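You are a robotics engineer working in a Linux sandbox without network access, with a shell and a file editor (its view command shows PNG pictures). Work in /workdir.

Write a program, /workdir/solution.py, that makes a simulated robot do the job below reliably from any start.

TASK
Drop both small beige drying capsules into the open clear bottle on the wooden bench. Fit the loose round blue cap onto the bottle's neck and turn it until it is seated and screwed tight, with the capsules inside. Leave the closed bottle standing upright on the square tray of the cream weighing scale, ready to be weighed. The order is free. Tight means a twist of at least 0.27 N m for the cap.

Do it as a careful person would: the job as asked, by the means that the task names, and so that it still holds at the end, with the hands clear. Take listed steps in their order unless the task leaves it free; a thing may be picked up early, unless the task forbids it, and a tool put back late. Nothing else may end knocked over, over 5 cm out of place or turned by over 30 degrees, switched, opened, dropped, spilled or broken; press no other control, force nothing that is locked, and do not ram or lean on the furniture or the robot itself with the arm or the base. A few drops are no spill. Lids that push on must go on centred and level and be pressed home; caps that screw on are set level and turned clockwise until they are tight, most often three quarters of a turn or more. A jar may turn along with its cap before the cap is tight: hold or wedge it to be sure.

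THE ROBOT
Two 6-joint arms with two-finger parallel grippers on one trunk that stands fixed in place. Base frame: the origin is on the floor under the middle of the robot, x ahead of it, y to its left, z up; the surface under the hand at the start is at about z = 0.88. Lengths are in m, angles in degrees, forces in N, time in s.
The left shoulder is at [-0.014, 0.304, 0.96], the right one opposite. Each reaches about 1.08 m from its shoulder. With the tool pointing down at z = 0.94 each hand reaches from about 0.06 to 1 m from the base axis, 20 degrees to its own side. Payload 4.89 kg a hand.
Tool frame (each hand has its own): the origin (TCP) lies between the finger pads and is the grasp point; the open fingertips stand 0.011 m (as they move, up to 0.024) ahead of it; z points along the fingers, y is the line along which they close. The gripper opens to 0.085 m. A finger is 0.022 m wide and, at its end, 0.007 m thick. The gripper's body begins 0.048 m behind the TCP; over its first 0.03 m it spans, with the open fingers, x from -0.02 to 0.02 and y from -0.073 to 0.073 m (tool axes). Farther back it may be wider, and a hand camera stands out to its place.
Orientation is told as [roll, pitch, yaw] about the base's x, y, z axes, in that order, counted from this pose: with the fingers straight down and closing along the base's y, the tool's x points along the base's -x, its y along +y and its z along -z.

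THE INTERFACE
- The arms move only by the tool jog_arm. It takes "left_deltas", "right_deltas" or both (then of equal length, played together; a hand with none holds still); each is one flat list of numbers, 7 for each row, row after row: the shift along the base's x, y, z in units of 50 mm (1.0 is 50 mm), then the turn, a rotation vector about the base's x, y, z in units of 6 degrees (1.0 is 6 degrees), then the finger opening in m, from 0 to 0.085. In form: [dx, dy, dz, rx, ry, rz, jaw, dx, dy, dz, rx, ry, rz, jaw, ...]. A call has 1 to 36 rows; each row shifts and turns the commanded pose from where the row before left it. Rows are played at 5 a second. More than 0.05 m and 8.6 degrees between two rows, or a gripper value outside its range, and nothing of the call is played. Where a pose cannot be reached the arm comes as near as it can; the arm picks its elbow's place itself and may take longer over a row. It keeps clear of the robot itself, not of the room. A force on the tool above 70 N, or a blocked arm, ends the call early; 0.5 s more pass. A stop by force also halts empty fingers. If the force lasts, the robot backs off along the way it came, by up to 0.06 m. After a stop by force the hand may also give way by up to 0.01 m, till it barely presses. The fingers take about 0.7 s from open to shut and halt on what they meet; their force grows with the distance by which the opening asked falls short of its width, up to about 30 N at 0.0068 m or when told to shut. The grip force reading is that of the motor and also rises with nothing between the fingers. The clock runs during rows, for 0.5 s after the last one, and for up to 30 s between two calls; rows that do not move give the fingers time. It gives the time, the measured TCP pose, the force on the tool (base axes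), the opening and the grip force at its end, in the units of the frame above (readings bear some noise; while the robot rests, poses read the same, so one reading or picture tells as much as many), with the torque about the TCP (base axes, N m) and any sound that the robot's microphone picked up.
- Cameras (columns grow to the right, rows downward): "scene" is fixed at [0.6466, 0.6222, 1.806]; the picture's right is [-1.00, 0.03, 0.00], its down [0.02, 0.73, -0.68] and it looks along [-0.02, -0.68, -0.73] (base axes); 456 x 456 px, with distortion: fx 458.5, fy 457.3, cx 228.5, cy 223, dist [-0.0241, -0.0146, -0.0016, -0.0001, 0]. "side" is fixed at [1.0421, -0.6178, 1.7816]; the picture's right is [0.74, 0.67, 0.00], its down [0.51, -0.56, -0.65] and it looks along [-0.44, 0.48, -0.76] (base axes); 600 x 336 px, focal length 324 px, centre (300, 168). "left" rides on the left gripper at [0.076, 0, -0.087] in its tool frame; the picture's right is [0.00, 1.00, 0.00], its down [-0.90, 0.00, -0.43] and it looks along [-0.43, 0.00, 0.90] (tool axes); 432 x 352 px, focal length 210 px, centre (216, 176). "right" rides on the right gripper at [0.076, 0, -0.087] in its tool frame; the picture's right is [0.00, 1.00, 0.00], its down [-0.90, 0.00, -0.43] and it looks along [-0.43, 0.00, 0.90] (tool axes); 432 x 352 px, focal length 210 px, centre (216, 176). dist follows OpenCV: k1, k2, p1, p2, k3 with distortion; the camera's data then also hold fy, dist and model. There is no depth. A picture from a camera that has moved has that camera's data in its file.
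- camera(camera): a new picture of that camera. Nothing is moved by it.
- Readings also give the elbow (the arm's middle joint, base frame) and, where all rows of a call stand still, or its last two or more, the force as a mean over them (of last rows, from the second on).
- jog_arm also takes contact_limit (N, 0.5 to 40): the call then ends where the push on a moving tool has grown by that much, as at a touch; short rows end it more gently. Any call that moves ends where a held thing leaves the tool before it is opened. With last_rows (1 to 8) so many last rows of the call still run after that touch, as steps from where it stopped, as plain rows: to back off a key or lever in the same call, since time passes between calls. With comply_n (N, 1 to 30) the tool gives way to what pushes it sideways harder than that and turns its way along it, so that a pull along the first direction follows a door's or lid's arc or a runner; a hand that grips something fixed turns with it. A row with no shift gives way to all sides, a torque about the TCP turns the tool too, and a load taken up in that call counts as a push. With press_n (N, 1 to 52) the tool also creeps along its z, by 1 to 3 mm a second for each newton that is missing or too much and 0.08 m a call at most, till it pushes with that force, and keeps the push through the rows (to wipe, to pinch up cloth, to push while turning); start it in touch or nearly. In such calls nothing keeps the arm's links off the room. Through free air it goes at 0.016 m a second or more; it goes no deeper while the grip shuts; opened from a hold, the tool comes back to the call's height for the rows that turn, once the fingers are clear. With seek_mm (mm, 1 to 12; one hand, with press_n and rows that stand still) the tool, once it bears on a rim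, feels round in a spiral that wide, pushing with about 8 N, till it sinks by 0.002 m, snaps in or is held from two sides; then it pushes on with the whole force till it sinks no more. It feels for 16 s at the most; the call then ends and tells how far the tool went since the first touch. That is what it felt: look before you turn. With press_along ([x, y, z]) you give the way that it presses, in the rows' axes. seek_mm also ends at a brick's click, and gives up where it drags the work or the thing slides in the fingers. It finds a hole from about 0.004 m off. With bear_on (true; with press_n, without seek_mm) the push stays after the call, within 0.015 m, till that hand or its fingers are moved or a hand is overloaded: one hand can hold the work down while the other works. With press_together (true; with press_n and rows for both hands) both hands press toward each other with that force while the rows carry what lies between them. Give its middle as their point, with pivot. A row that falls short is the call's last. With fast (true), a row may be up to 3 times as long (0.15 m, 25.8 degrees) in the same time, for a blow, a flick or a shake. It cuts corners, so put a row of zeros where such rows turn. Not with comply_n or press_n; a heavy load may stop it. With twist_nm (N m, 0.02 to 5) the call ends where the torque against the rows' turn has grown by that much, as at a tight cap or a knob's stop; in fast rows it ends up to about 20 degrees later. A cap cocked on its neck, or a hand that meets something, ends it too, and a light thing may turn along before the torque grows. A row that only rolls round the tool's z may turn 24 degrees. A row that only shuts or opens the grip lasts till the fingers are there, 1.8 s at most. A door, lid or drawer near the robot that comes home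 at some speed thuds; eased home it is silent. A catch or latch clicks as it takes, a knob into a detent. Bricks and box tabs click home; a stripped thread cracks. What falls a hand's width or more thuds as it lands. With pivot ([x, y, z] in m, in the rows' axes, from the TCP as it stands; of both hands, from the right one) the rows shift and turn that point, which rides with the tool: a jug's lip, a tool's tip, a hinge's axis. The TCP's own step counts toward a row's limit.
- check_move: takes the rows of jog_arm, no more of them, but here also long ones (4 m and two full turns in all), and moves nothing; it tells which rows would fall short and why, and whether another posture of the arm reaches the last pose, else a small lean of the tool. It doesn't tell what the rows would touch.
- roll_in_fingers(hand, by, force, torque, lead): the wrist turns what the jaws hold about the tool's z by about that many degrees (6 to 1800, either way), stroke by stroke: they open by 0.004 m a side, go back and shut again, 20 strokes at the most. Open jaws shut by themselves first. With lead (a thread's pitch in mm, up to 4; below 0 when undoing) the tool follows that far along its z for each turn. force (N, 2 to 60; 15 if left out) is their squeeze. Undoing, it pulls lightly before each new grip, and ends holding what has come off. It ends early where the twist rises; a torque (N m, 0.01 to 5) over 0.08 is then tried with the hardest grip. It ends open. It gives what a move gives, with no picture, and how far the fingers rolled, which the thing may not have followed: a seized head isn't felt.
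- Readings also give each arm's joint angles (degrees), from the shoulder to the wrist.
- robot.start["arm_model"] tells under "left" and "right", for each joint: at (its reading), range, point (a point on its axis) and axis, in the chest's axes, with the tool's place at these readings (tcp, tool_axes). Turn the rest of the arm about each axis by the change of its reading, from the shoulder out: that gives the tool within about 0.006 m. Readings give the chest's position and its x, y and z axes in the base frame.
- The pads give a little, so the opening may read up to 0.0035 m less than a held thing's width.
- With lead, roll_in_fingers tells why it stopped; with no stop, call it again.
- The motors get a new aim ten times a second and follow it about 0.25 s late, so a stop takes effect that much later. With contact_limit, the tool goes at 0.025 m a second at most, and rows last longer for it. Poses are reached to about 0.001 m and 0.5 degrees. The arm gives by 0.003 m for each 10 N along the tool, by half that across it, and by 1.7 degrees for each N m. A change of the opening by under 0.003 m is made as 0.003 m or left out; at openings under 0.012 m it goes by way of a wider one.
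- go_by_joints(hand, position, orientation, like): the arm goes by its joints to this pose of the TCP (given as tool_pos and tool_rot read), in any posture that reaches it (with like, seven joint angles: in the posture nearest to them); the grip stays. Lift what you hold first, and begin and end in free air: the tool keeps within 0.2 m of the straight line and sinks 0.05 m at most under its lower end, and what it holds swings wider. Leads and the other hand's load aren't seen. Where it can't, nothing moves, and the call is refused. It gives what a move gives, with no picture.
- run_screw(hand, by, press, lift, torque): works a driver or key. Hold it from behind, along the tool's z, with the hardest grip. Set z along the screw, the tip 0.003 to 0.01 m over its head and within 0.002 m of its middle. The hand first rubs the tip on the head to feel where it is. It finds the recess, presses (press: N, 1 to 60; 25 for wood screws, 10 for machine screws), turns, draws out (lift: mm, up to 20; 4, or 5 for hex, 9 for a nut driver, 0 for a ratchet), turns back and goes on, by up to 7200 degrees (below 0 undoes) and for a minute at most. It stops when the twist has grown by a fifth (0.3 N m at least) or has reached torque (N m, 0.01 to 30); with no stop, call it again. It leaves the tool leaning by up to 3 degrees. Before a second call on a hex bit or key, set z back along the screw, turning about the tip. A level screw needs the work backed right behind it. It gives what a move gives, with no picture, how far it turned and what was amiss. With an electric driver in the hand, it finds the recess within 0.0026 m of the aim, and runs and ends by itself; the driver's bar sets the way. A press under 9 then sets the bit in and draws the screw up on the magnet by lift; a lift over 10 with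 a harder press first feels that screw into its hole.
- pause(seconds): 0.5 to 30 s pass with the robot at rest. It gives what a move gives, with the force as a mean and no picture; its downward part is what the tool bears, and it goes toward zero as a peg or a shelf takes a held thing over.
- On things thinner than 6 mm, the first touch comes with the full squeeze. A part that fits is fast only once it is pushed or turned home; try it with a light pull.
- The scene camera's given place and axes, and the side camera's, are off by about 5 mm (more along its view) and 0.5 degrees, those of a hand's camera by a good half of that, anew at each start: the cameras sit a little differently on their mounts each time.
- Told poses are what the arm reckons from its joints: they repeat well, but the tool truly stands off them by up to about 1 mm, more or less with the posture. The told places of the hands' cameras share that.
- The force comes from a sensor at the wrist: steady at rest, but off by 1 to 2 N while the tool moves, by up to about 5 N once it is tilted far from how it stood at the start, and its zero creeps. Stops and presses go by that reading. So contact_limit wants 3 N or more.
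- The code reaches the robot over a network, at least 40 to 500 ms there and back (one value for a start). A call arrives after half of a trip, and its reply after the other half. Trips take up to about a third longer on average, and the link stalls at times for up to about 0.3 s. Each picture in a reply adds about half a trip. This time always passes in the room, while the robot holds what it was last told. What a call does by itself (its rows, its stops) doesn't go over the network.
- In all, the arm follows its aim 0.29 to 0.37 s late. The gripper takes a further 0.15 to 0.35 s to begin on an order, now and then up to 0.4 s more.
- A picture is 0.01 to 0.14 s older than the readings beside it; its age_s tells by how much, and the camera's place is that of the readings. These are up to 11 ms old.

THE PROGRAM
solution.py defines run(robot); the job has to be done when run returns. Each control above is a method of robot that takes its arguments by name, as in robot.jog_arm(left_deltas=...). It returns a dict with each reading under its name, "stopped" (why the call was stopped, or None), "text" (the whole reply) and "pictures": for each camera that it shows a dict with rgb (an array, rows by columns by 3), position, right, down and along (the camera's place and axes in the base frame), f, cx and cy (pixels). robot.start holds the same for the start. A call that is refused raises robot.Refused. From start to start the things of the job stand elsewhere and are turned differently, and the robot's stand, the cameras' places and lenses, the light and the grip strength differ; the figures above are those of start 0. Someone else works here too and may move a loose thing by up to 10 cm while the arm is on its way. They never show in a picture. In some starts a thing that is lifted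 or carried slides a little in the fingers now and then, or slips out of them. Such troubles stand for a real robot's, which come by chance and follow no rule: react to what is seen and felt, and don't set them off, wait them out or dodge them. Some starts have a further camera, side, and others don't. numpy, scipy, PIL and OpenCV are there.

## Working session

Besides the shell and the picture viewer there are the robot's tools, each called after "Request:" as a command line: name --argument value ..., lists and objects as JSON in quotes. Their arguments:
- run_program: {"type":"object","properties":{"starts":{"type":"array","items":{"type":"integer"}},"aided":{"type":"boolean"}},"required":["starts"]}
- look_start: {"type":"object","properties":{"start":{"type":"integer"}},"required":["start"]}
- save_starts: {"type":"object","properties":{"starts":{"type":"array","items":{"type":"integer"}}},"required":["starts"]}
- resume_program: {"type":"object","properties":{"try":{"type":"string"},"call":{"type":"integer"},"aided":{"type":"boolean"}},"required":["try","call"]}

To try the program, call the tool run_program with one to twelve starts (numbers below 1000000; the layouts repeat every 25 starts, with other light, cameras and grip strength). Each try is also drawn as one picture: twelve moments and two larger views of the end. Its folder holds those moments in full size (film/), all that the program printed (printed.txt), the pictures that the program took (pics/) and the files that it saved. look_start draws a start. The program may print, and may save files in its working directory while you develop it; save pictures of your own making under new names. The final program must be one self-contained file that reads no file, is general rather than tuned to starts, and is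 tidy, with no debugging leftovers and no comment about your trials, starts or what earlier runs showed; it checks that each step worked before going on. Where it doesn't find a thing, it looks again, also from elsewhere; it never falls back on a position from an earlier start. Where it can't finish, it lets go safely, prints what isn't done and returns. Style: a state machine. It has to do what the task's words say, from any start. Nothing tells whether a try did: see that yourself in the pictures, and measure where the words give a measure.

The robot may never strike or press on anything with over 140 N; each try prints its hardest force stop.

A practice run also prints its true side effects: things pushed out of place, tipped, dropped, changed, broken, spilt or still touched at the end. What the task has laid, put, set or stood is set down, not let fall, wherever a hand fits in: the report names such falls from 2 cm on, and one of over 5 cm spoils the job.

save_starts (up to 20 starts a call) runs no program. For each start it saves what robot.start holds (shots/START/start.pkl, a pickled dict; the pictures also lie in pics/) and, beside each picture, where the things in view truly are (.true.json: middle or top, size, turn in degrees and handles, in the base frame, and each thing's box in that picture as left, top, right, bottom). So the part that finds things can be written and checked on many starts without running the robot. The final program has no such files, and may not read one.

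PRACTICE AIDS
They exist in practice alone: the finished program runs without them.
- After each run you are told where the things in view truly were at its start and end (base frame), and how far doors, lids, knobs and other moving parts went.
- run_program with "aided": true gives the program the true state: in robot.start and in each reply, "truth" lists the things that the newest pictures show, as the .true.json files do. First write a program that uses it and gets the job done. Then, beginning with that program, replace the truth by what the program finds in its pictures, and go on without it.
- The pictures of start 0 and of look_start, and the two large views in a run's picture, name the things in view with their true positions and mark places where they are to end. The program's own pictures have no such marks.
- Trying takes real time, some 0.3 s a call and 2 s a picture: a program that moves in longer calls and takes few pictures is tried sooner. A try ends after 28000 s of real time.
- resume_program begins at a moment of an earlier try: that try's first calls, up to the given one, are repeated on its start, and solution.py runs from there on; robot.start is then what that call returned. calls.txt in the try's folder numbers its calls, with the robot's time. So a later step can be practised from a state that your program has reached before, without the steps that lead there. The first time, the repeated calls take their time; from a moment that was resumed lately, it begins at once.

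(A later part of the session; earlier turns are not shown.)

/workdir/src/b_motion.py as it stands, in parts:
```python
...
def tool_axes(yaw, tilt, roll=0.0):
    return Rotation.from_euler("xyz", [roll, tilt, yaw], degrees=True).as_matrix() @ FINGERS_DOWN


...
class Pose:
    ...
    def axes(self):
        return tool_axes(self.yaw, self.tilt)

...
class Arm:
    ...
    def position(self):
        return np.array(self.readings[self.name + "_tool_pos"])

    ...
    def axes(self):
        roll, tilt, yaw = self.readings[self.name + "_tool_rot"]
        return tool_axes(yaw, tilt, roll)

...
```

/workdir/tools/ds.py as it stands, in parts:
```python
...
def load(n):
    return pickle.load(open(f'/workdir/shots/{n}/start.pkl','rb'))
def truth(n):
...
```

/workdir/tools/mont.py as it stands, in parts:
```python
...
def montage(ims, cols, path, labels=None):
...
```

```bash
cd /workdir && cat exp/rec.py exp/e5.py && cat tools/ds.py tools/mont.py tools/pics.py && nproc && free -g
```

```text
class Recorder:
    """Development only: logs every call."""
    def __init__(self, robot):
        self._r, self.start, self.Refused, self.log, self.tag = robot, robot.start, robot.Refused, [], ''
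        self._add('start', {}, robot.start)
    def _add(self, name, kw, rep):
        self.log.append(dict(call=name, tag=self.tag, kw={k: (v if not k.endswith('deltas') else np.reshape(v, (-1, 7))) for k, v in kw.items()},
                             rep={k: (v if k != 'pictures' else {c: {a: b for a, b in p.items() if a != 'rgb'} for c, p in v.items()}) for k, v in rep.items()}))
    def __getattr__(self, name):
        def call(**kw):
            try:
                rep = getattr(self._r, name)(**kw)
            except self.Refused as e:
                self._add(name, kw, {'refused': str(e)})
                raise
            self._add(name, kw, rep)
            return rep
        return call
    def save(self):
        import pickle
        pickle.dump(self.log, open('rec.pkl', 'wb'))

def run(robot):
    rec=Recorder(robot)
    try:
        main(rec)
    except Trouble as t:
        print('TROUBLE',t, rec.tag)
        for c in ('left','right','scene'): rec.camera(camera=c)
    finally:
        rec.save()

def main(robot):
    rd=dict(robot.start); L=Arm(robot,'left',rd); R=Arm(robot,'right',rd)
    W={'caps':[]}
    def absorb(tr):
        for t in tr:
            if t['name']=='sample bottle': W['bottle']=np.array(t['centre'])
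            if t['name']=='cap': W['cap']=np.array(t['centre']); W['capt']=t['tilt']
            if t['name']=='counting scale dish': W['tray']=np.array(t['top'])
        return [np.array(t['centre']) for t in tr if t['name']=='desiccant capsule' and apart(t['centre'],W['bottle'])>0.035 and t['centre'][2]<0.92]
    def cam(a,tag):
        robot.tag=tag
        r=robot.camera(camera=a if isinstance(a,str) else a.name)
        print(tag,rd['time_s'],[(t['name'][-7:],t.get('centre'),t.get('tilt')) for t in r['truth'] if t['name'] in('cap','sample bottle','desiccant capsule')])
        return absorb(r['truth'])
    caps=absorb(robot.start['truth'])
    P=lambda x,y,z,yaw=0,tilt=0: Pose(np.array([x,y,z]),yaw,tilt)
    park={L:P(0.38,0.42,1.2),R:P(0.40,-0.50,1.2)}
    def merge(new):
        for c in new:
            if all(apart(c,o)>0.01 for o in caps): caps.append(c)
    L.move(P(0.34,0.20,1.22)); merge(cam(L,'survey'))
    R.move(P(0.34,-0.26,1.22)); merge(cam(R,'survey'))
    L.move(P(0.58,0.16,1.20,0,-5)); merge(cam(L,'survey'))
    R.move(P(0.58,-0.22,1.20,0,-5)); merge(cam(R,'survey'))
    L.move(park[L])
    t=W['tray']
    R.move(P(t[0]-0.22,t[1],1.20,0,-25)); cam(R,'tray')
    R.move(P(0.5,-0.3,1.2))
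    def look_pose(arm,target,z,ahead=0.0):
        az=bearing(target-arm.chain.base)
        for tilt,back in ((0,0),(0,0.02),(-10,0.02),(-20,0.03),(-30,0.05)):
            p=Pose(at_height(target,z)+heading(az*0.6)*(ahead-back),az*0.6,tilt)
            if arm.reaches(p): return p
        raise Trouble('no look pose')
    p=look_pose(R,W['bottle'],1.12); R.travel(p); cam(R,'bottle look')
    done=set()
    def calibrate(arm,target):
        if arm in done: return
        done.add(arm); az=bearing(target-arm.chain.base)
        for yaw,ahead in ((-90,0.0),(0,0.05),(90,0.0)):
            p=Pose(at_height(target,CLEAR_Z)+heading(az+yaw)*ahead,az+yaw)
            if arm.reaches(p): arm.travel(p); cam(arm,'calib')
    def plan(arm,c,z,opening,posts,tilts):
        az=bearing(c-arm.chain.base); best=[]
        for tilt in tilts:
            for d in range(-165,166,15):
                ax=tool_axes(az+d,tilt)
                p=Pose(at_height(c,z)-0.013*ax[:,2],az+d,tilt)
                best.append((min(clearance(p,opening,posts),0.015)-abs(tilt)*2e-4-abs(d)*2e-5,len(best),p))
        for s,_,p in sorted(best,reverse=True):
            if arm.reaches(p,p.lifted_to(CLEAR_Z)): print('plan',s,p); return p
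        raise Trouble('no plan')
    caps.sort(key=lambda c:c[1]); print('caps',caps)
    for k in range(2):
        c=caps[k]
        arm,other=(R,L) if apart(c,R.chain.base)<0.72 else (L,R)
        if norm(other.position-park[other].at)>0.01: other.travel(park[other])
        arm.travel(look_pose(arm,c,CLEAR_Z),opening=0.045)
        c=min(cam(arm,'capsule look') or [c],key=lambda o:apart(o,c))
        calibrate(arm,c)
        for i in range(3):
            posts=bottle_posts(W['bottle'])+[(*W['cap'][:2],CAP_R,0.906)]+[(*o[:2],0.01,0.91) for o in caps[k+1:]]
            far=apart(W['bottle'],arm.chain.base)>0.8
            g=plan(arm,c,0.901,0.045,posts,(-15,) if far else (0,-15,15))
            arm.travel(g.shifted(UP*0.045))
            c2=min(cam(arm,'capsule near') or [c],key=lambda o:apart(o,c))
            if apart(c,c2)<0.003: break
            c=c2; print('MOVED')
        robot.tag='down'; arm.feel(g.at-arm.position,6,0.005); arm.grip(0.012); cam(arm,'capsule gripped')
        off=arm.axes.T@(c-arm.position)
        robot.tag='carry capsule'
        b=W['bottle']; yaw=bearing(b-arm.chain.base)
        over=Pose(at_height(b,CLEAR_Z)+0.028*heading(yaw),yaw,g.tilt)
        arm.travel(over,0.15); cam(arm,'mouth look')
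        b=W['bottle']; goal=Pose(at_height(b,MOUTH_Z+0.015+0.012)-tool_axes(yaw,g.tilt)@off,yaw,g.tilt)
        arm.move(goal,0.1); arm.settle_on(goal); cam(arm,'over mouth')
        robot.tag='insert'; print('touch',arm.feel(-UP*0.018,4)); r=arm.grip(0.034); print('heard' in r['text'])
        arm.move(over.lifted_to(1.10) if arm.reaches(over.lifted_to(1.10)) else over); cam(arm,'after drop')
    L.travel(park[L]); R.travel(P(0.45,-0.38,1.2),opening=WIDE)
    robot.tag='flip'
    R.swing(P(0.50,-0.30,1.16,200,HOLD_TILT)); cam(R,'flipped')
    for i in range(3):
        b=W['bottle'].copy(); best=[]
        for az in range(-30,125,5):
            g=Pose(at_height(b,BENCH_Z+HOLD_HEIGHT),180+az,HOLD_TILT)
            qs=[R.chain.solve(p) for p in (g,g.backed(0.09),g.backed(0.09).lifted_to(1.12),g.lifted_to(1.09))]
            if all(q is not None for q in qs):
                best.append((max(abs(q[4]+90)+3*max(0,q[2]-140) for q in qs)-2000*min(0.01,clearance(g,WIDE,[(*W['cap'][:2],0.05,1.1)])),az,g))
        s,az,g=min(best); print('side',s,az)
        R.move(g.backed(0.09).lifted_to(1.12)); cam(R,'side look')
        L.travel(look_pose(L,b,1.13)); cam(L,'watch')
        R.move(g.backed(0.09)); cam(L,'watch'); cam(R,'side near')
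        if apart(b,W['bottle'])<0.003: break
        print('MOVED'); R.move(R.pose.lifted_to(1.12))
    robot.tag='advance'; R.settle_on(g.backed(0.09)); R.feel(g.at-R.position,5,0.005); R.grip(0); cam(L,'held'); cam(R,'held')
    L.travel(look_pose(L,W['cap'],CLEAR_Z+0.03)); cam(L,'cap look')
    calibrate(L,W['cap'])
    for i in range(3):
        c=W['cap'].copy()
        g=plan(L,c,0.894,0.068,bottle_posts(W['bottle']),(0,))
        L.travel(g.shifted(UP*0.045),opening=0.068); cam(L,'cap near')
        if apart(c,W['cap'])<0.003: break
        print('MOVED')
    robot.tag='down'; L.feel(g.at-L.position,6,0.005); L.grip(0); cam(L,'cap gripped')
    robot.tag='carry cap'
    b=W['bottle']; az=bearing(b-L.chain.base); yaw=az+90
    L.travel(Pose(at_height(b,CLEAR_Z)+0.04*heading(yaw),yaw),0.15); cam(L,'neck look')
    off=L.axes.T@(W['cap']-L.position); print('off',off)
    goal=Pose(at_height(W['bottle'],MOUTH_Z+0.013+0.008)-tool_axes(yaw,0)@off,yaw)
    L.move(goal.shifted(UP*0.01),0.1); L.move(goal); L.settle_on(goal); cam(L,'over neck'); cam(R,'over neck')
    robot.tag='seat'; print('touch',L.feel(-UP*0.035,5,0.002),L.position); cam(R,'seated')
    robot.tag='screw'; tight=False
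    for stroke in range(5):
        t0=L.torque[2]
        for i in range(4):
            r=L.play([(np.zeros(3),[0,0,-5])]*9,press_n=5,twist_nm=0.15); L.yaw=L.pose.yaw
            print(L.pose,L.force,L.torque,r['stopped'])
            if r['stopped']: tight=True; break
        if tight: break
        L.grip(0.056); L.move(replace(L.pose,yaw=yaw)); L.grip(0)
    for i in range(12):
        L.play([(np.zeros(3),[0,0,-3])]); print(L.pose.yaw,L.torque)
        if L.torque[2]>0.46: break
    L.grip(0.058); cam(R,'tight'); L.move(L.pose.lifted_to(CLEAR_Z)); L.move(park[L]); cam(R,'capped')
    robot.tag='carry bottle'
    R.move(R.pose.shifted(UP*0.02),0.05); cam(R,'lifted')
    t=W['tray']; az=bearing(t-R.chain.base)-6
    end=Pose(at_height(t,TRAY_Z+HOLD_HEIGHT),180+az,HOLD_TILT)
    R.move(R.pose.lifted_to(1.09),0.12); cam(R,'carry')
    R.move(end.backed(0.22).lifted_to(1.09),0.12); cam(R,'carry')
    R.move(end.lifted_to(1.09),0.12); cam(R,'carry')
    R.move(end.shifted(UP*0.02),0.1); print('touch',R.feel(-UP*0.035,4,0.002),R.position)
    R.grip(WIDE); R.move(R.pose.backed(0.1),0.1); cam(R,'placed'); R.move(R.pose.shifted([-0.08,0,0.08])); cam(R,'end')
import pickle, json, glob, os, numpy as np
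def load(n):
    return pickle.load(open(f'/workdir/shots/{n}/start.pkl','rb'))
def truth(n):
    out={}
    seen=set()
    for f in glob.glob(f'/workdir/shots/{n}/pics/*.true.json'):
        for t in json.load(open(f))['things']:
            key=(t['name'],tuple(t.get('centre',t.get('top'))))
            if key in seen: continue
            seen.add(key)
            out.setdefault(t['name'],[]).append(t)
    return out
def starts():
    return sorted(int(x) for x in os.listdir('/workdir/shots'))
import sys; sys.path.insert(0,'/workdir/tools')
from ds import *
import cv2
def montage(ims, cols, path, labels=None):
    h=max(i.shape[0] for i in ims); w=max(i.shape[1] for i in ims)
    rows=(len(ims)+cols-1)//cols
    M=np.zeros((rows*h,cols*w,3),np.uint8)
    for k,i in enumerate(ims):
        i=np.ascontiguousarray(i).copy()
        if i.ndim==2: i=np.dstack([i]*3)
        if labels: cv2.putText(i,str(labels[k]),(3,14),cv2.FONT_HERSHEY_SIMPLEX,0.5,(255,255,0),1)
        M[(k//cols)*h:(k//cols)*h+i.shape[0],(k%cols)*w:(k%cols)*w+i.shape[1]]=i
    cv2.imwrite(path,M[...,::-1])
import sys,glob; sys.path.insert(0,'/workdir/tools')
from mont import *
d=sys.argv[1]; pat=sys.argv[2] if len(sys.argv)>2 else '*'
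fs=sorted(glob.glob(f'{d}/pics/{pat}.png'))
a=int(sys.argv[3]) if len(sys.argv)>3 else 0; b=int(sys.argv[4]) if len(sys.argv)>4 else 999
fs=[f for f in fs if a<=int(os.path.basename(f)[:3])<=b]
montage([cv2.imread(f)[...,::-1] for f in fs],4,sys.argv[5] if len(sys.argv)>5 else '/workdir/view/a.png',[os.path.basename(f)[:-4] for f in fs])
2
               total        used        free      shared  buff/cache   available
Mem:               3           0           3           0           0           3
Swap:              0           0           0
```

```bash
cd /workdir && ls runs/007_start1/pics | grep png | tr '\n' ' ' && grep -l MOVED runs/007_*/printed.txt; python3 - <<'E'
import pickle
log=pickle.load(open('runs/007_start1/rec.pkl','rb'))
print([ (i,e['tag'],e['kw'].get('camera')) for i,e in enumerate(log) if e['call']=='camera'])
e=[e for e in log if e['call']=='camera'][0]
print(e['rep'].keys()); print(e['rep']['pictures']); print(e['rep']['truth'][:2]); print(e['rep']['text'][:600])
E
python3 tools/pics.py runs/007_start1 '*' 1 16
```

```text
000_left.png 000_right.png 000_scene.png 000_side.png 002_left.png 004_right.png 007_left.png 009_right.png 013_right.png 017_right.png 020_right.png 022_right.png 025_right.png 027_right.png 031_right.png 035_right.png 039_right.png 043_right.png 048_right.png 051_right.png 054_right.png 058_right.png 062_right.png 067_right.png 072_right.png 077_right.png 080_right.png 082_left.png 085_left.png 086_right.png 092_left.png 093_right.png 095_left.png 098_left.png 100_left.png 103_left.png 106_left.png 110_left.png 114_left.png 119_left.png 120_right.png 123_right.png 150_right.png 154_right.png 156_right.png 158_right.png 161_right.png 163_right.png 169_right.png 171_right.png [(2, 'survey', 'left'), (4, 'survey', 'right'), (6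, 'survey', 'left'), (8, 'survey', 'right'), (11, 'tray', 'right'), (14, 'bottle look', 'right'), (16, 'capsule look', 'right'), (18, 'calib', 'right'), (20, 'calib', 'right'), (22, 'calib', 'right'), (25, 'capsule near', 'right'), (28, 'capsule gripped', 'right'), (31, 'mouth look', 'right'), (35, 'over mouth', 'right'), (39, 'after drop', 'right'), (41, 'capsule look', 'right'), (44, 'capsule near', 'right'), (47, 'capsule gripped', 'right'), (50, 'mouth look', 'right'), (54, 'over mouth', 'right'), (58, 'after drop', 'right'), (62, 'flipped', 'right'), (64, 'side look', 'right'), (66, 'watch', 'left'), (68, 'watch', 'left'), (69, 'side near', 'right'), (74, 'held', 'left'), (75, 'held', 'right'), (77, 'cap look', 'left'), (79, 'calib', 'left'), (81, 'calib', 'left'), (83, 'calib', 'left'), (86, 'cap near', 'left'), (89, 'cap gripped', 'left'), (92, 'neck look', 'left'), (97, 'over neck', 'left'), (98, 'over neck', 'right'), (100, 'seated', 'right'), (123, 'tight', 'right'), (126, 'capped', 'right'), (128, 'lifted', 'right'), (130, 'carry', 'right'), (132, 'carry', 'right'), (134, 'carry', 'right'), (139, 'placed', 'right'), (141, 'end', 'right')]
dict_keys(['stopped', 'text', 'taken', 'truth', 'pictures'])
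{'left': {'position': array([0.2631, 0.2009, 1.3071]), 'right': array([ 6.0e-04,  1.0e+00, -2.3e-03]), 'down': array([9.024e-01, 5.000e-04, 4.308e-01]), 'along': array([ 0.4308, -0.0023, -0.9024]), 'f': 209.8, 'cx': 216.0, 'cy': 176.0, 'age_s': 0.053}}
[{'name': 'desiccant capsule', 'centre': [0.316, -0.34, 0.895], 'size': [0.02, 0.02, 0.03], 'yaw': 78.0, 'tilt': 0, 'foot_top_z': [0.88, 0.91]}, {'name': 'sample bottle', 'centre': [0.657, 0.078, 0.948], 'size': [0.07, 0.07, 0.136], 'yaw': 109.0, 'tilt': 0, 'foot_top_z': [0.88, 1.016]}]
taken
```

View /workdir/view/a.png

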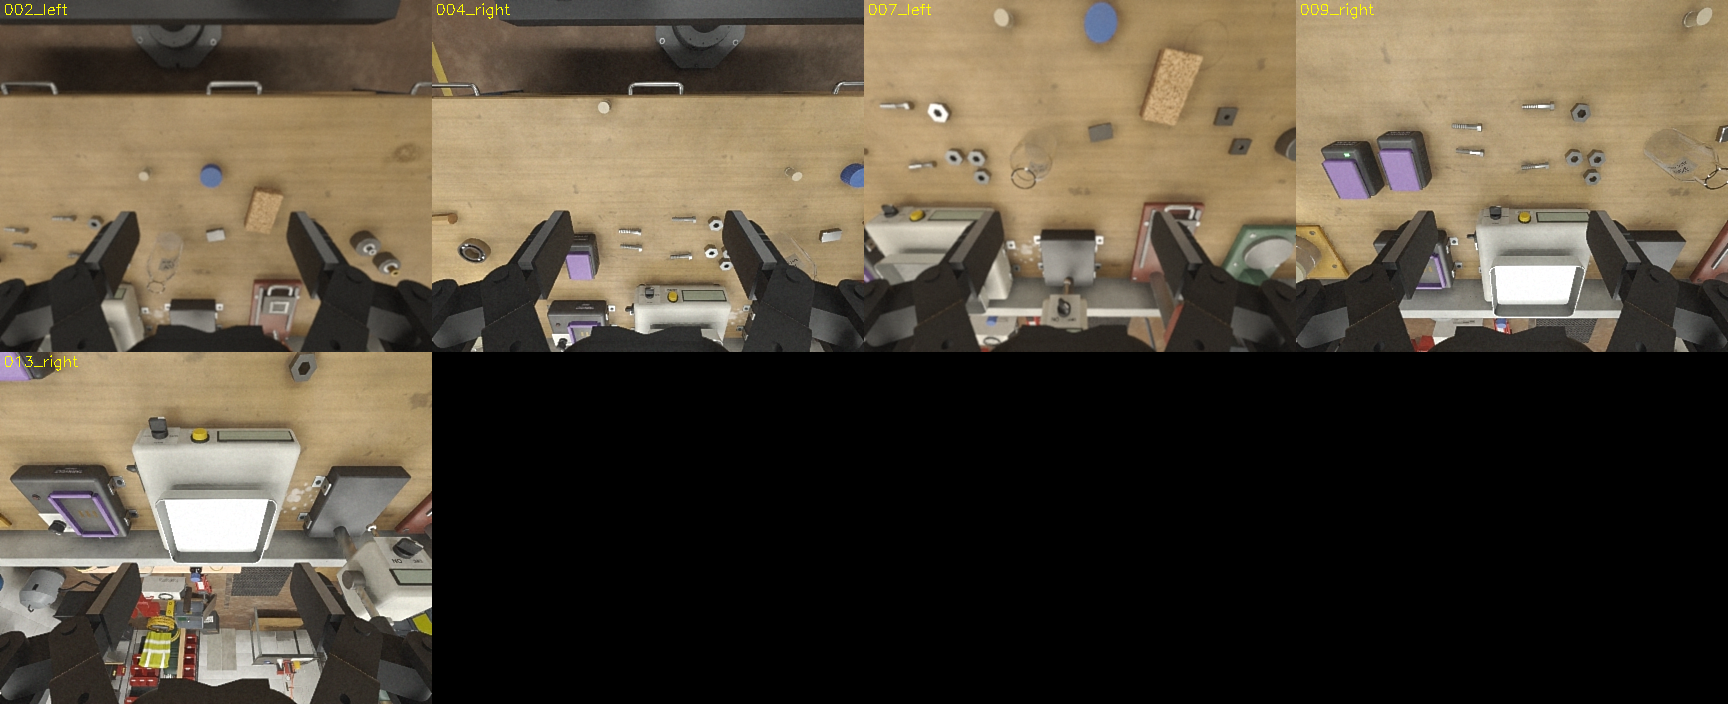

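```bash
cd /workdir && cat > tools/rd.py <<'E'
"""Recorded pictures with tags, tool poses and truth."""
import pickle, glob, os, sys, json, numpy as np, cv2
sys.path.insert(0,'/workdir/tools')
from mont import montage
def lib(*parts):
    src=''.join(open(f'/workdir/src/{p}').read() for p in sorted(os.listdir('/workdir/src')) if p.endswith('.py') and (not parts or p[0] in parts))
    open('/workdir/tools/_lib.py','w').write(src)
    import importlib, _lib
    return importlib.reload(_lib)
def runs(pat='007_*'):
    return sorted(glob.glob(f'/workdir/runs/{pat}'),key=lambda d:(d.split('/')[-1][:3],int(d.split('start')[-1])))
def shots(d):
    log=pickle.load(open(d+'/rec.pkl','rb'))
    fs=[f for f in sorted(glob.glob(d+'/pics/*.png')) if not os.path.basename(f).startswith('000')]
    rd=dict(log[0]['rep']); out=[]; k=0; known={}
    for cam,p in log[0]['rep']['pictures'].items():
        out.append(dict(tag='start',cam=cam,pic=dict(p),file=f'{d}/pics/000_{cam}.png',rd=dict(rd),truth=rd.get('truth',[]),run=d))
    for e in log[1:]:
        if e['call']=='camera':
            cam=e['kw']['camera']
            if k>=len(fs): break
            f=fs[k]; k+=1
            assert f.endswith(cam+'.png'),(f,cam)
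            out.append(dict(tag=e['tag'],cam=cam,pic=dict(e['rep']['pictures'][cam]),file=f,rd=dict(rd),truth=e['rep'].get('truth',[]),run=d))
        else: rd.update(e['rep'])
    for s in out:
        s['name']=d.split('start')[-1]+':'+os.path.basename(s['file'])[:5]
    return out
def rgb(s):
    if 'rgb' not in s['pic']: s['pic']['rgb']=cv2.imread(s['file'])[...,::-1].copy()
    return s['pic']['rgb']
def things(s,name):
    return [t for t in s['truth'] if t['name']==name]
def allshots(tags=None,pat='007_*',cam=None):
    return [s for d in runs(pat) for s in shots(d) if (tags is None or s['tag'] in tags) and (cam is None or s['cam']==cam)]
E
cat > tools/bytag.py <<'E'
import sys; sys.path.insert(0,'/workdir/tools')
from rd import *
tags=sys.argv[1].split(','); k=int(sys.argv[2]) if len(sys.argv)>2 else 0
pat=sys.argv[3] if len(sys.argv)>3 else '007_*'
ims=[];ls=[]
for d in runs(pat):
    ss=[s for s in shots(d) if s['tag'] in tags]
    if len(ss)>k: ims.append(rgb(ss[k])); ls.append(ss[k]['name'])
montage(ims,4,'/workdir/view/a.png',ls)
E
python3 tools/bytag.py "bottle look"
```

```text
(no output)
```

View /workdir/view/a.png

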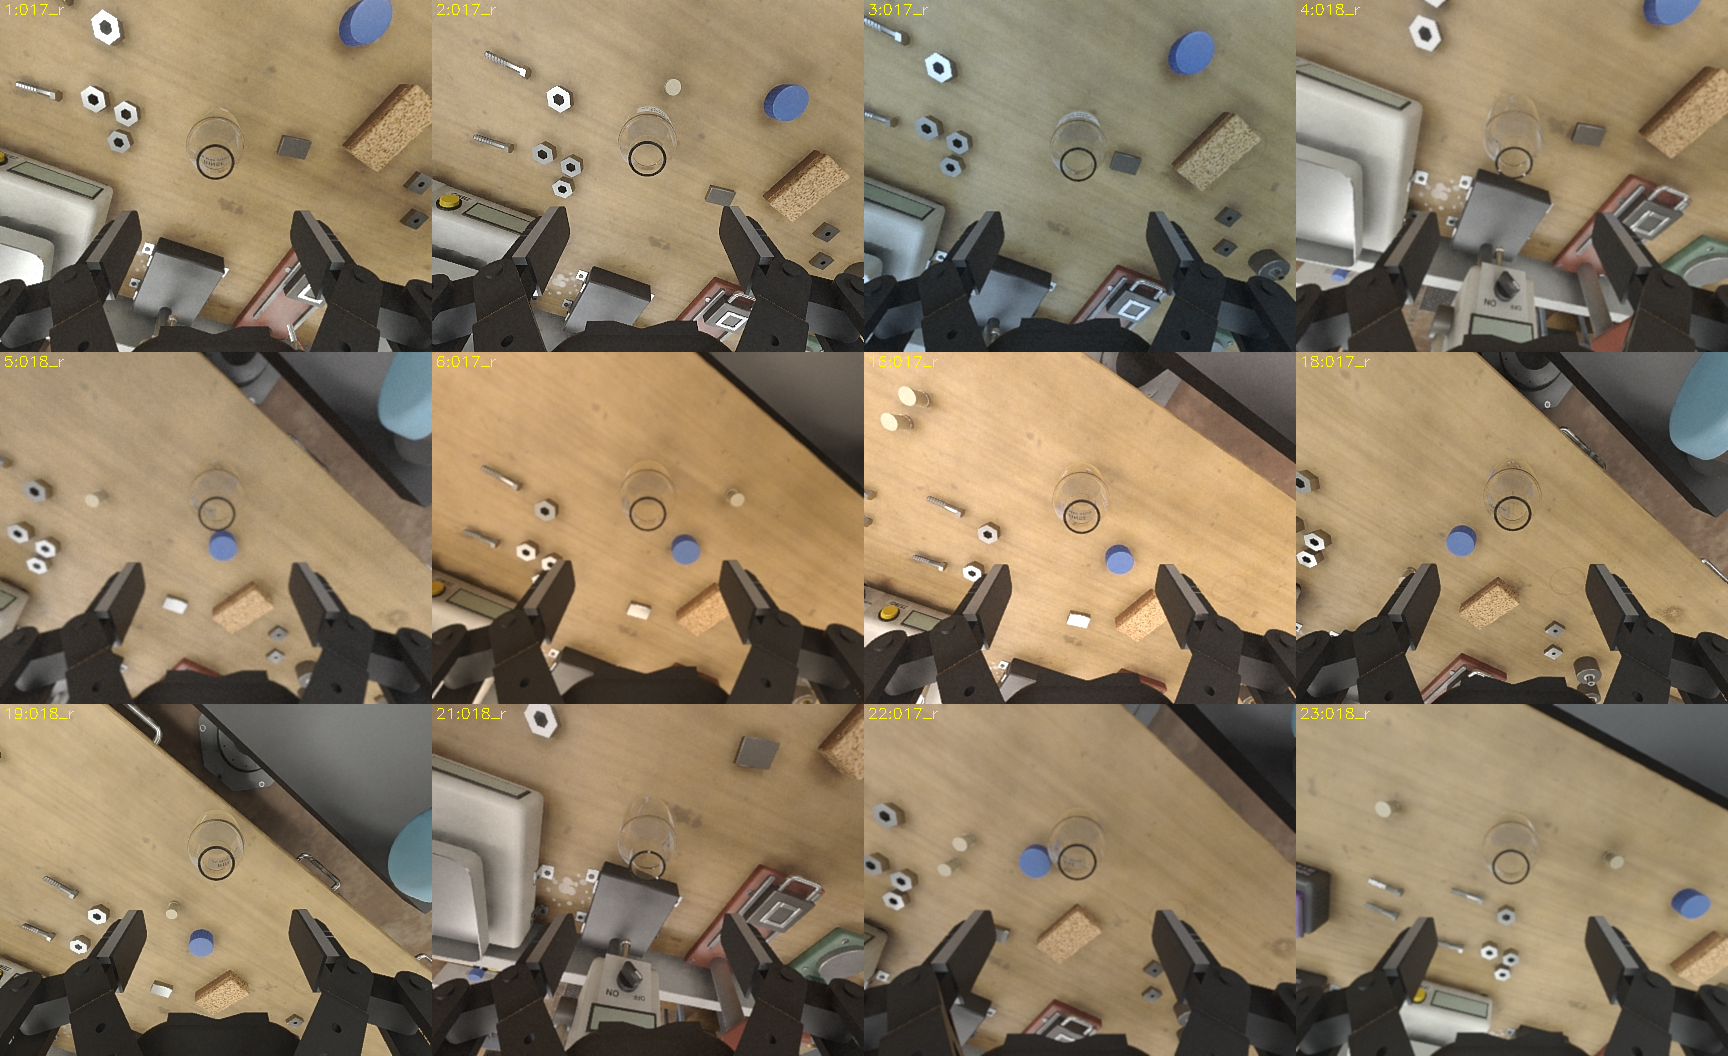

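```bash
cd /workdir && python3 tools/bytag.py "mouth look" && cp view/a.png view/b.png && python3 tools/bytag.py "capsule near"
```

```text
(no output)
```

View /workdir/view/b.png

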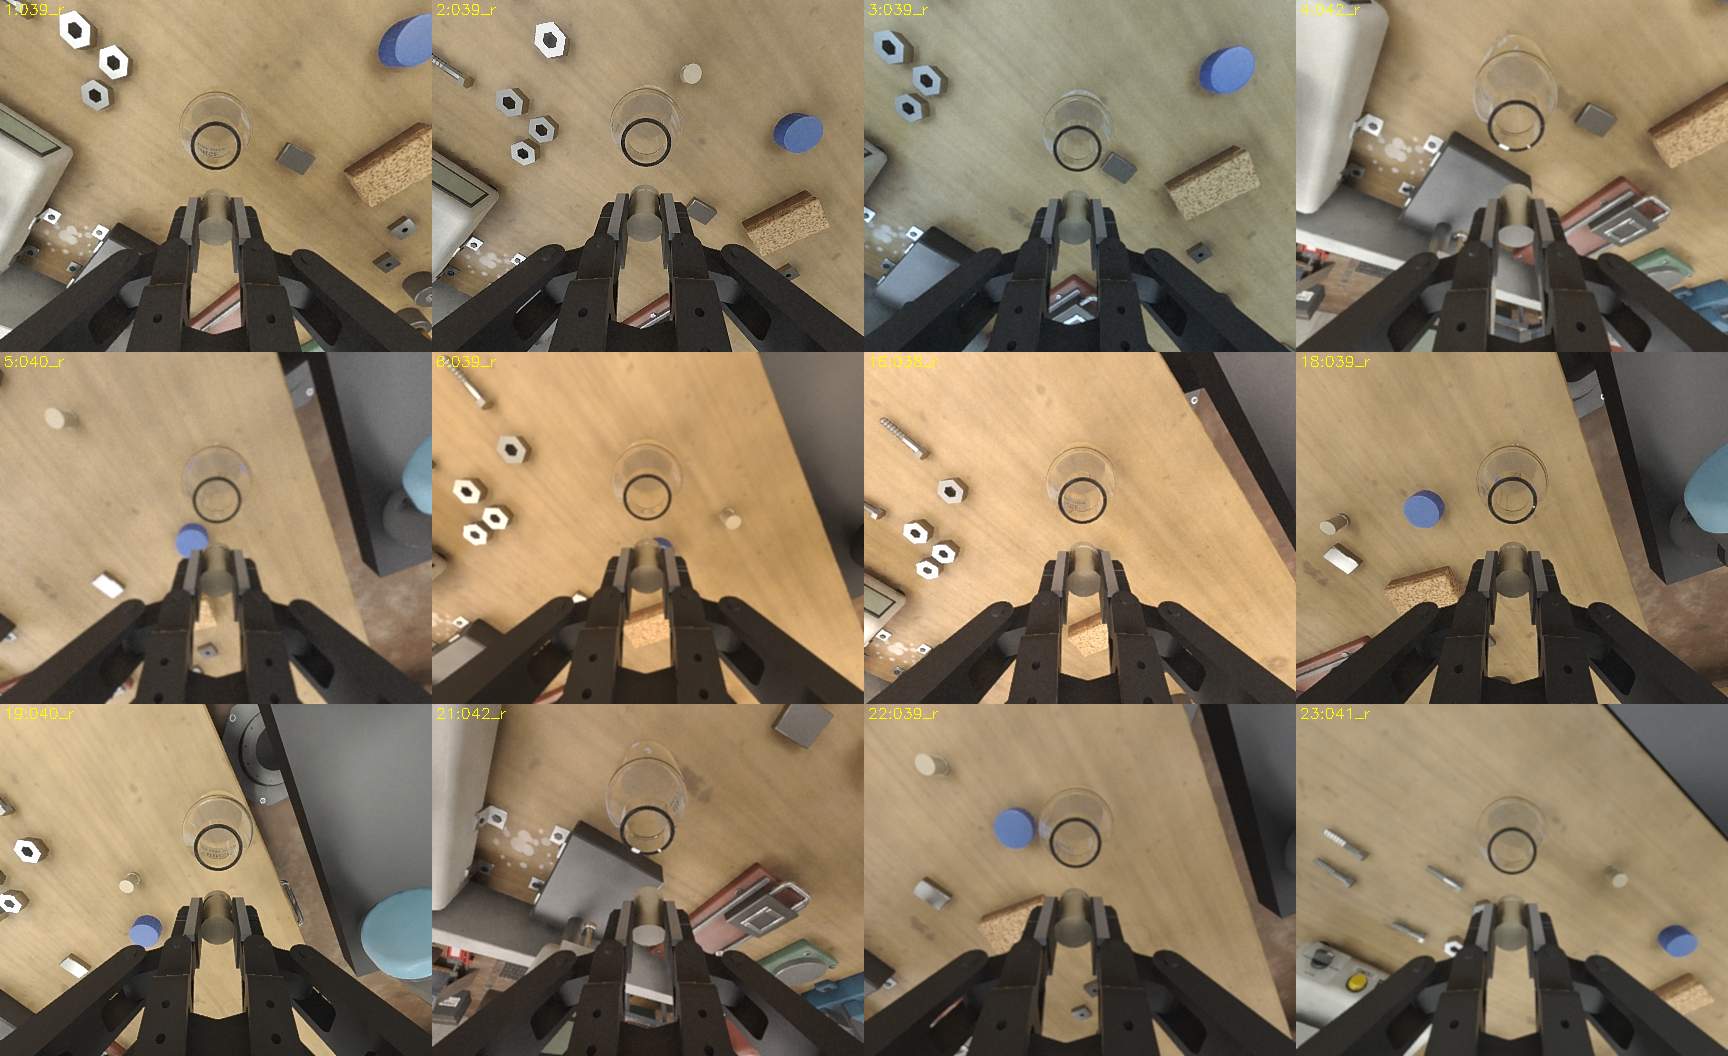

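View /workdir/view/a.png

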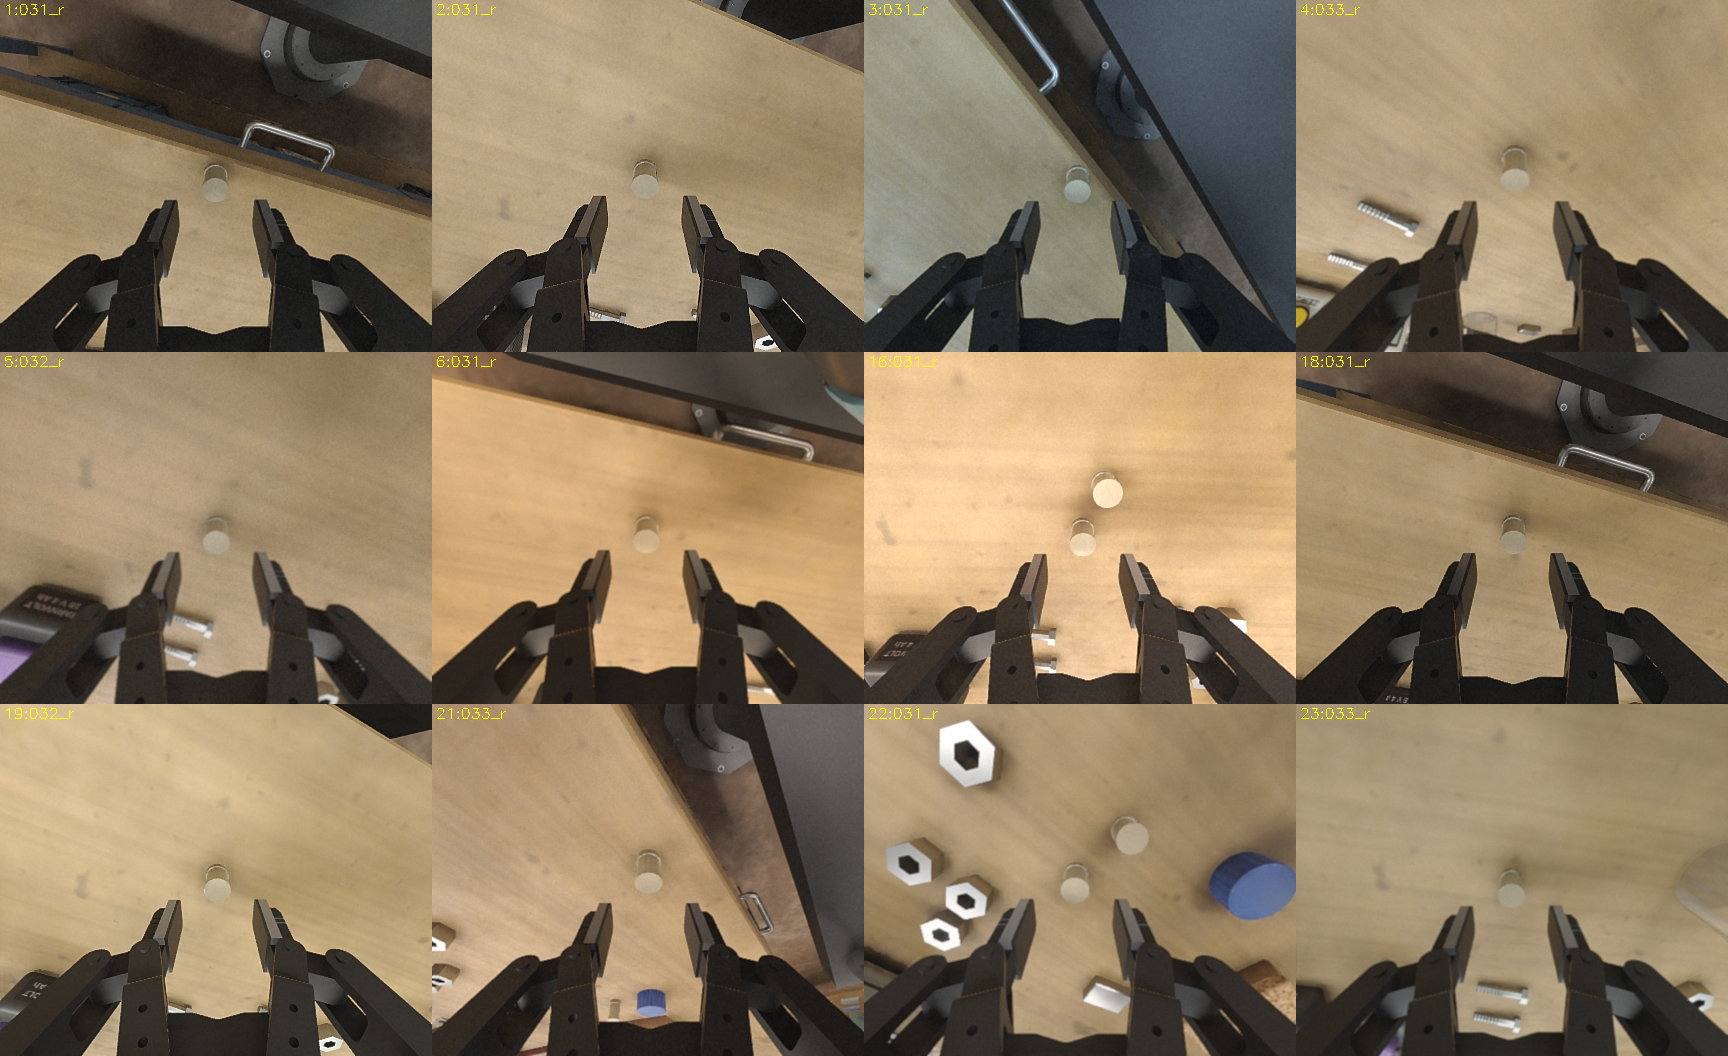

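```bash
cd /workdir && python3 - <<'E'
import sys; sys.path.insert(0,'tools')
from rd import *
ims=[];ls=[]
for n in (1,5,22):
    ss=shots(f'/workdir/runs/007_start{n}')
    for tag,cam in (('cap near','left'),('cap gripped','left'),('neck look','left'),('over neck','left')):
        s=[s for s in ss if s['tag']==tag and s['cam']==cam][0]; ims.append(rgb(s)); ls.append(s['name']+tag)
montage(ims,4,'view/a.png',ls)
ims=[];ls=[]
for n in (1,5,22):
    ss=shots(f'/workdir/runs/007_start{n}')
    for tag,cam in (('held','right'),('seated','right'),('capped','right'),('placed','right')):
        s=[s for s in ss if s['tag']==tag and s['cam']==cam][0]; ims.append(rgb(s)); ls.append(s['name']+tag)
montage(ims,4,'view/b.png',ls)
E
```

```text
(no output)
```

View /workdir/view/a.png

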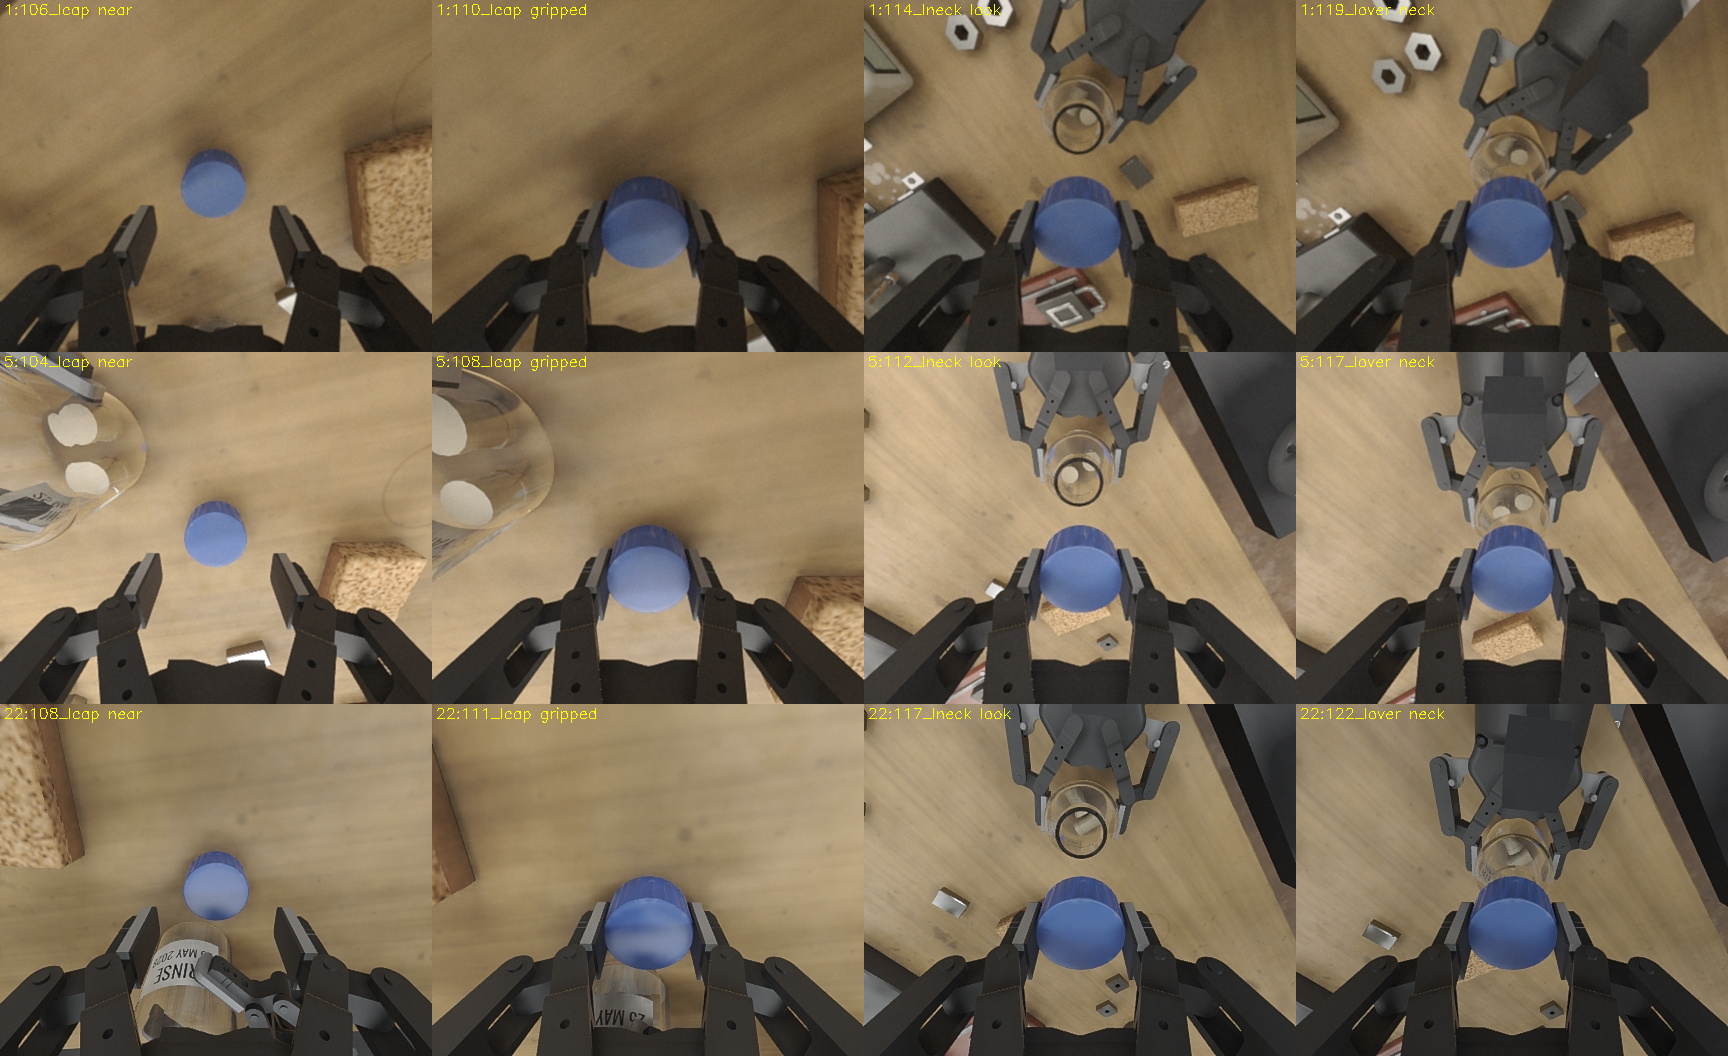

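View /workdir/view/b.png

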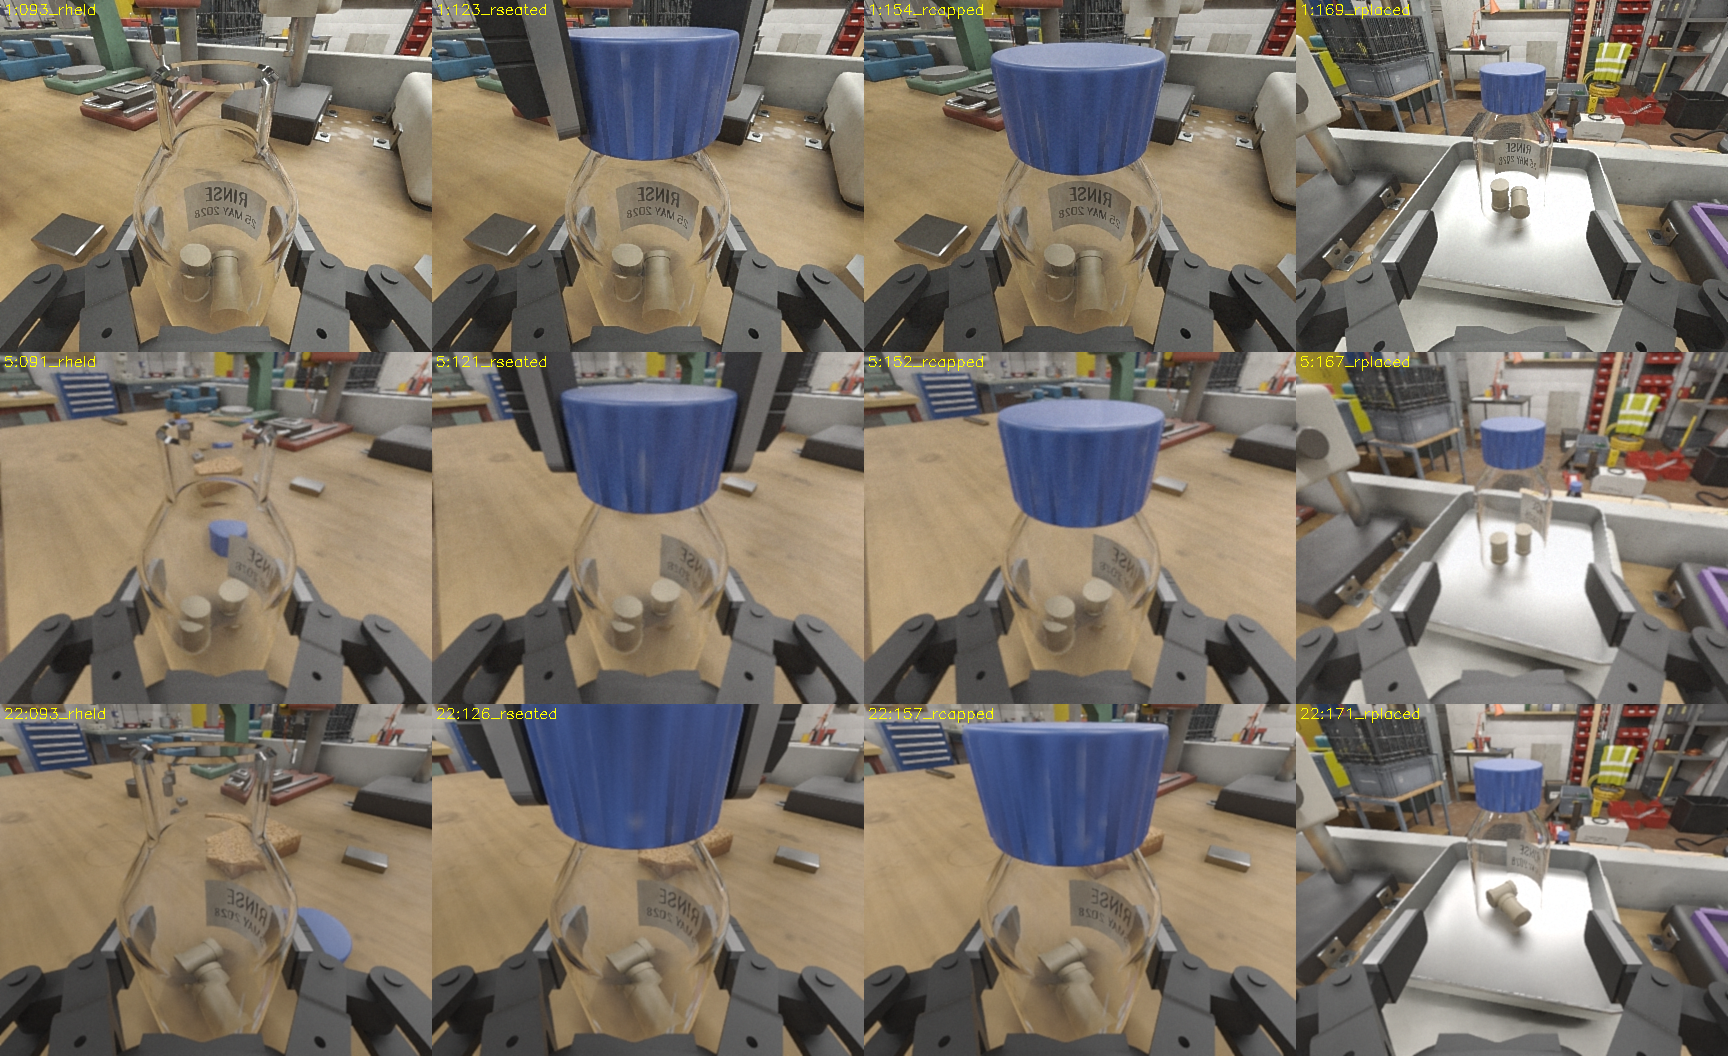

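```bash
cd /workdir && cat > src/c_vision.py <<'E'


# ---------------------------------------------------------------- seeing

CAMERA_MOUNT = np.array([0.076, 0.0, -0.087])


class View:
    """A picture of a hand's camera, with the camera's place."""

    def __init__(self, picture, tcp, tool, offset):
        self.rgb = np.asarray(picture["rgb"], dtype=np.float32)
        self.tcp, self.tool = tcp, tool
        self.axes = np.array([picture["right"], picture["down"], picture["along"]])
        self.position = tcp + tool @ (CAMERA_MOUNT + offset)
        self.f, self.centre = picture["f"], np.array([picture["cx"], picture["cy"]]) - 0.5

    def pixels(self, points):
        seen = (points - self.position) @ self.axes.T
        return self.centre + self.f * seen[..., :2] / np.maximum(seen[..., 2:], 1e-3)

    def on_level(self, pixels, z):
        rays = np.concatenate([(pixels - self.centre) / self.f, np.ones_like(pixels[..., :1])], -1) @ self.axes
        return self.position + rays * (z - self.position[2]) / rays[..., 2:]

    def sample(self, image, points):
        pixels = self.pixels(points).astype(np.float32)
        return cv2.remap(image, pixels, None, cv2.INTER_LINEAR, borderMode=cv2.BORDER_REPLICATE)
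E
cat > /tmp/t1.py <<'E'
import sys; sys.path.insert(0,'/workdir/tools')
from rd import *
S=lib('a','b','c')
def view(s,off=np.zeros(3)):
    rgb(s); h=s['cam']; r,t,y=s['rd'][h+'_tool_rot']
    return S.View(s['pic'],np.array(s['rd'][h+'_tool_pos']),S.tool_axes(y,t,r),off)
ss=allshots(('mouth look','neck look','bottle look'))
# camera told vs derived
d=np.array([view(s).position-s['pic']['position'] for s in ss]); print(d.mean(0),d.std(0))
ims=[]
for s in allshots(('mouth look',))[::2]:
    v=view(s); b=np.array(things(s,'sample bottle')[0]['centre'])
    g=(np.arange(200)-99.5)*0.0004
    P=np.stack(np.broadcast_arrays(b[0]+g[None,:],b[1]+g[:,None],1.016),-1)
    im=v.sample(v.rgb,P).clip(0,255).astype(np.uint8)
    im=im.copy(); cv2.drawMarker(im,(100,100),(255,0,0),cv2.MARKER_CROSS,10); ims.append(im)
montage(ims,6,'/workdir/view/a.png')
E
python3 /tmp/t1.py
```

```text
[3.79305445e-05 3.38976955e-04 1.71331767e-04] [0.00058277 0.00091371 0.00017482]
```

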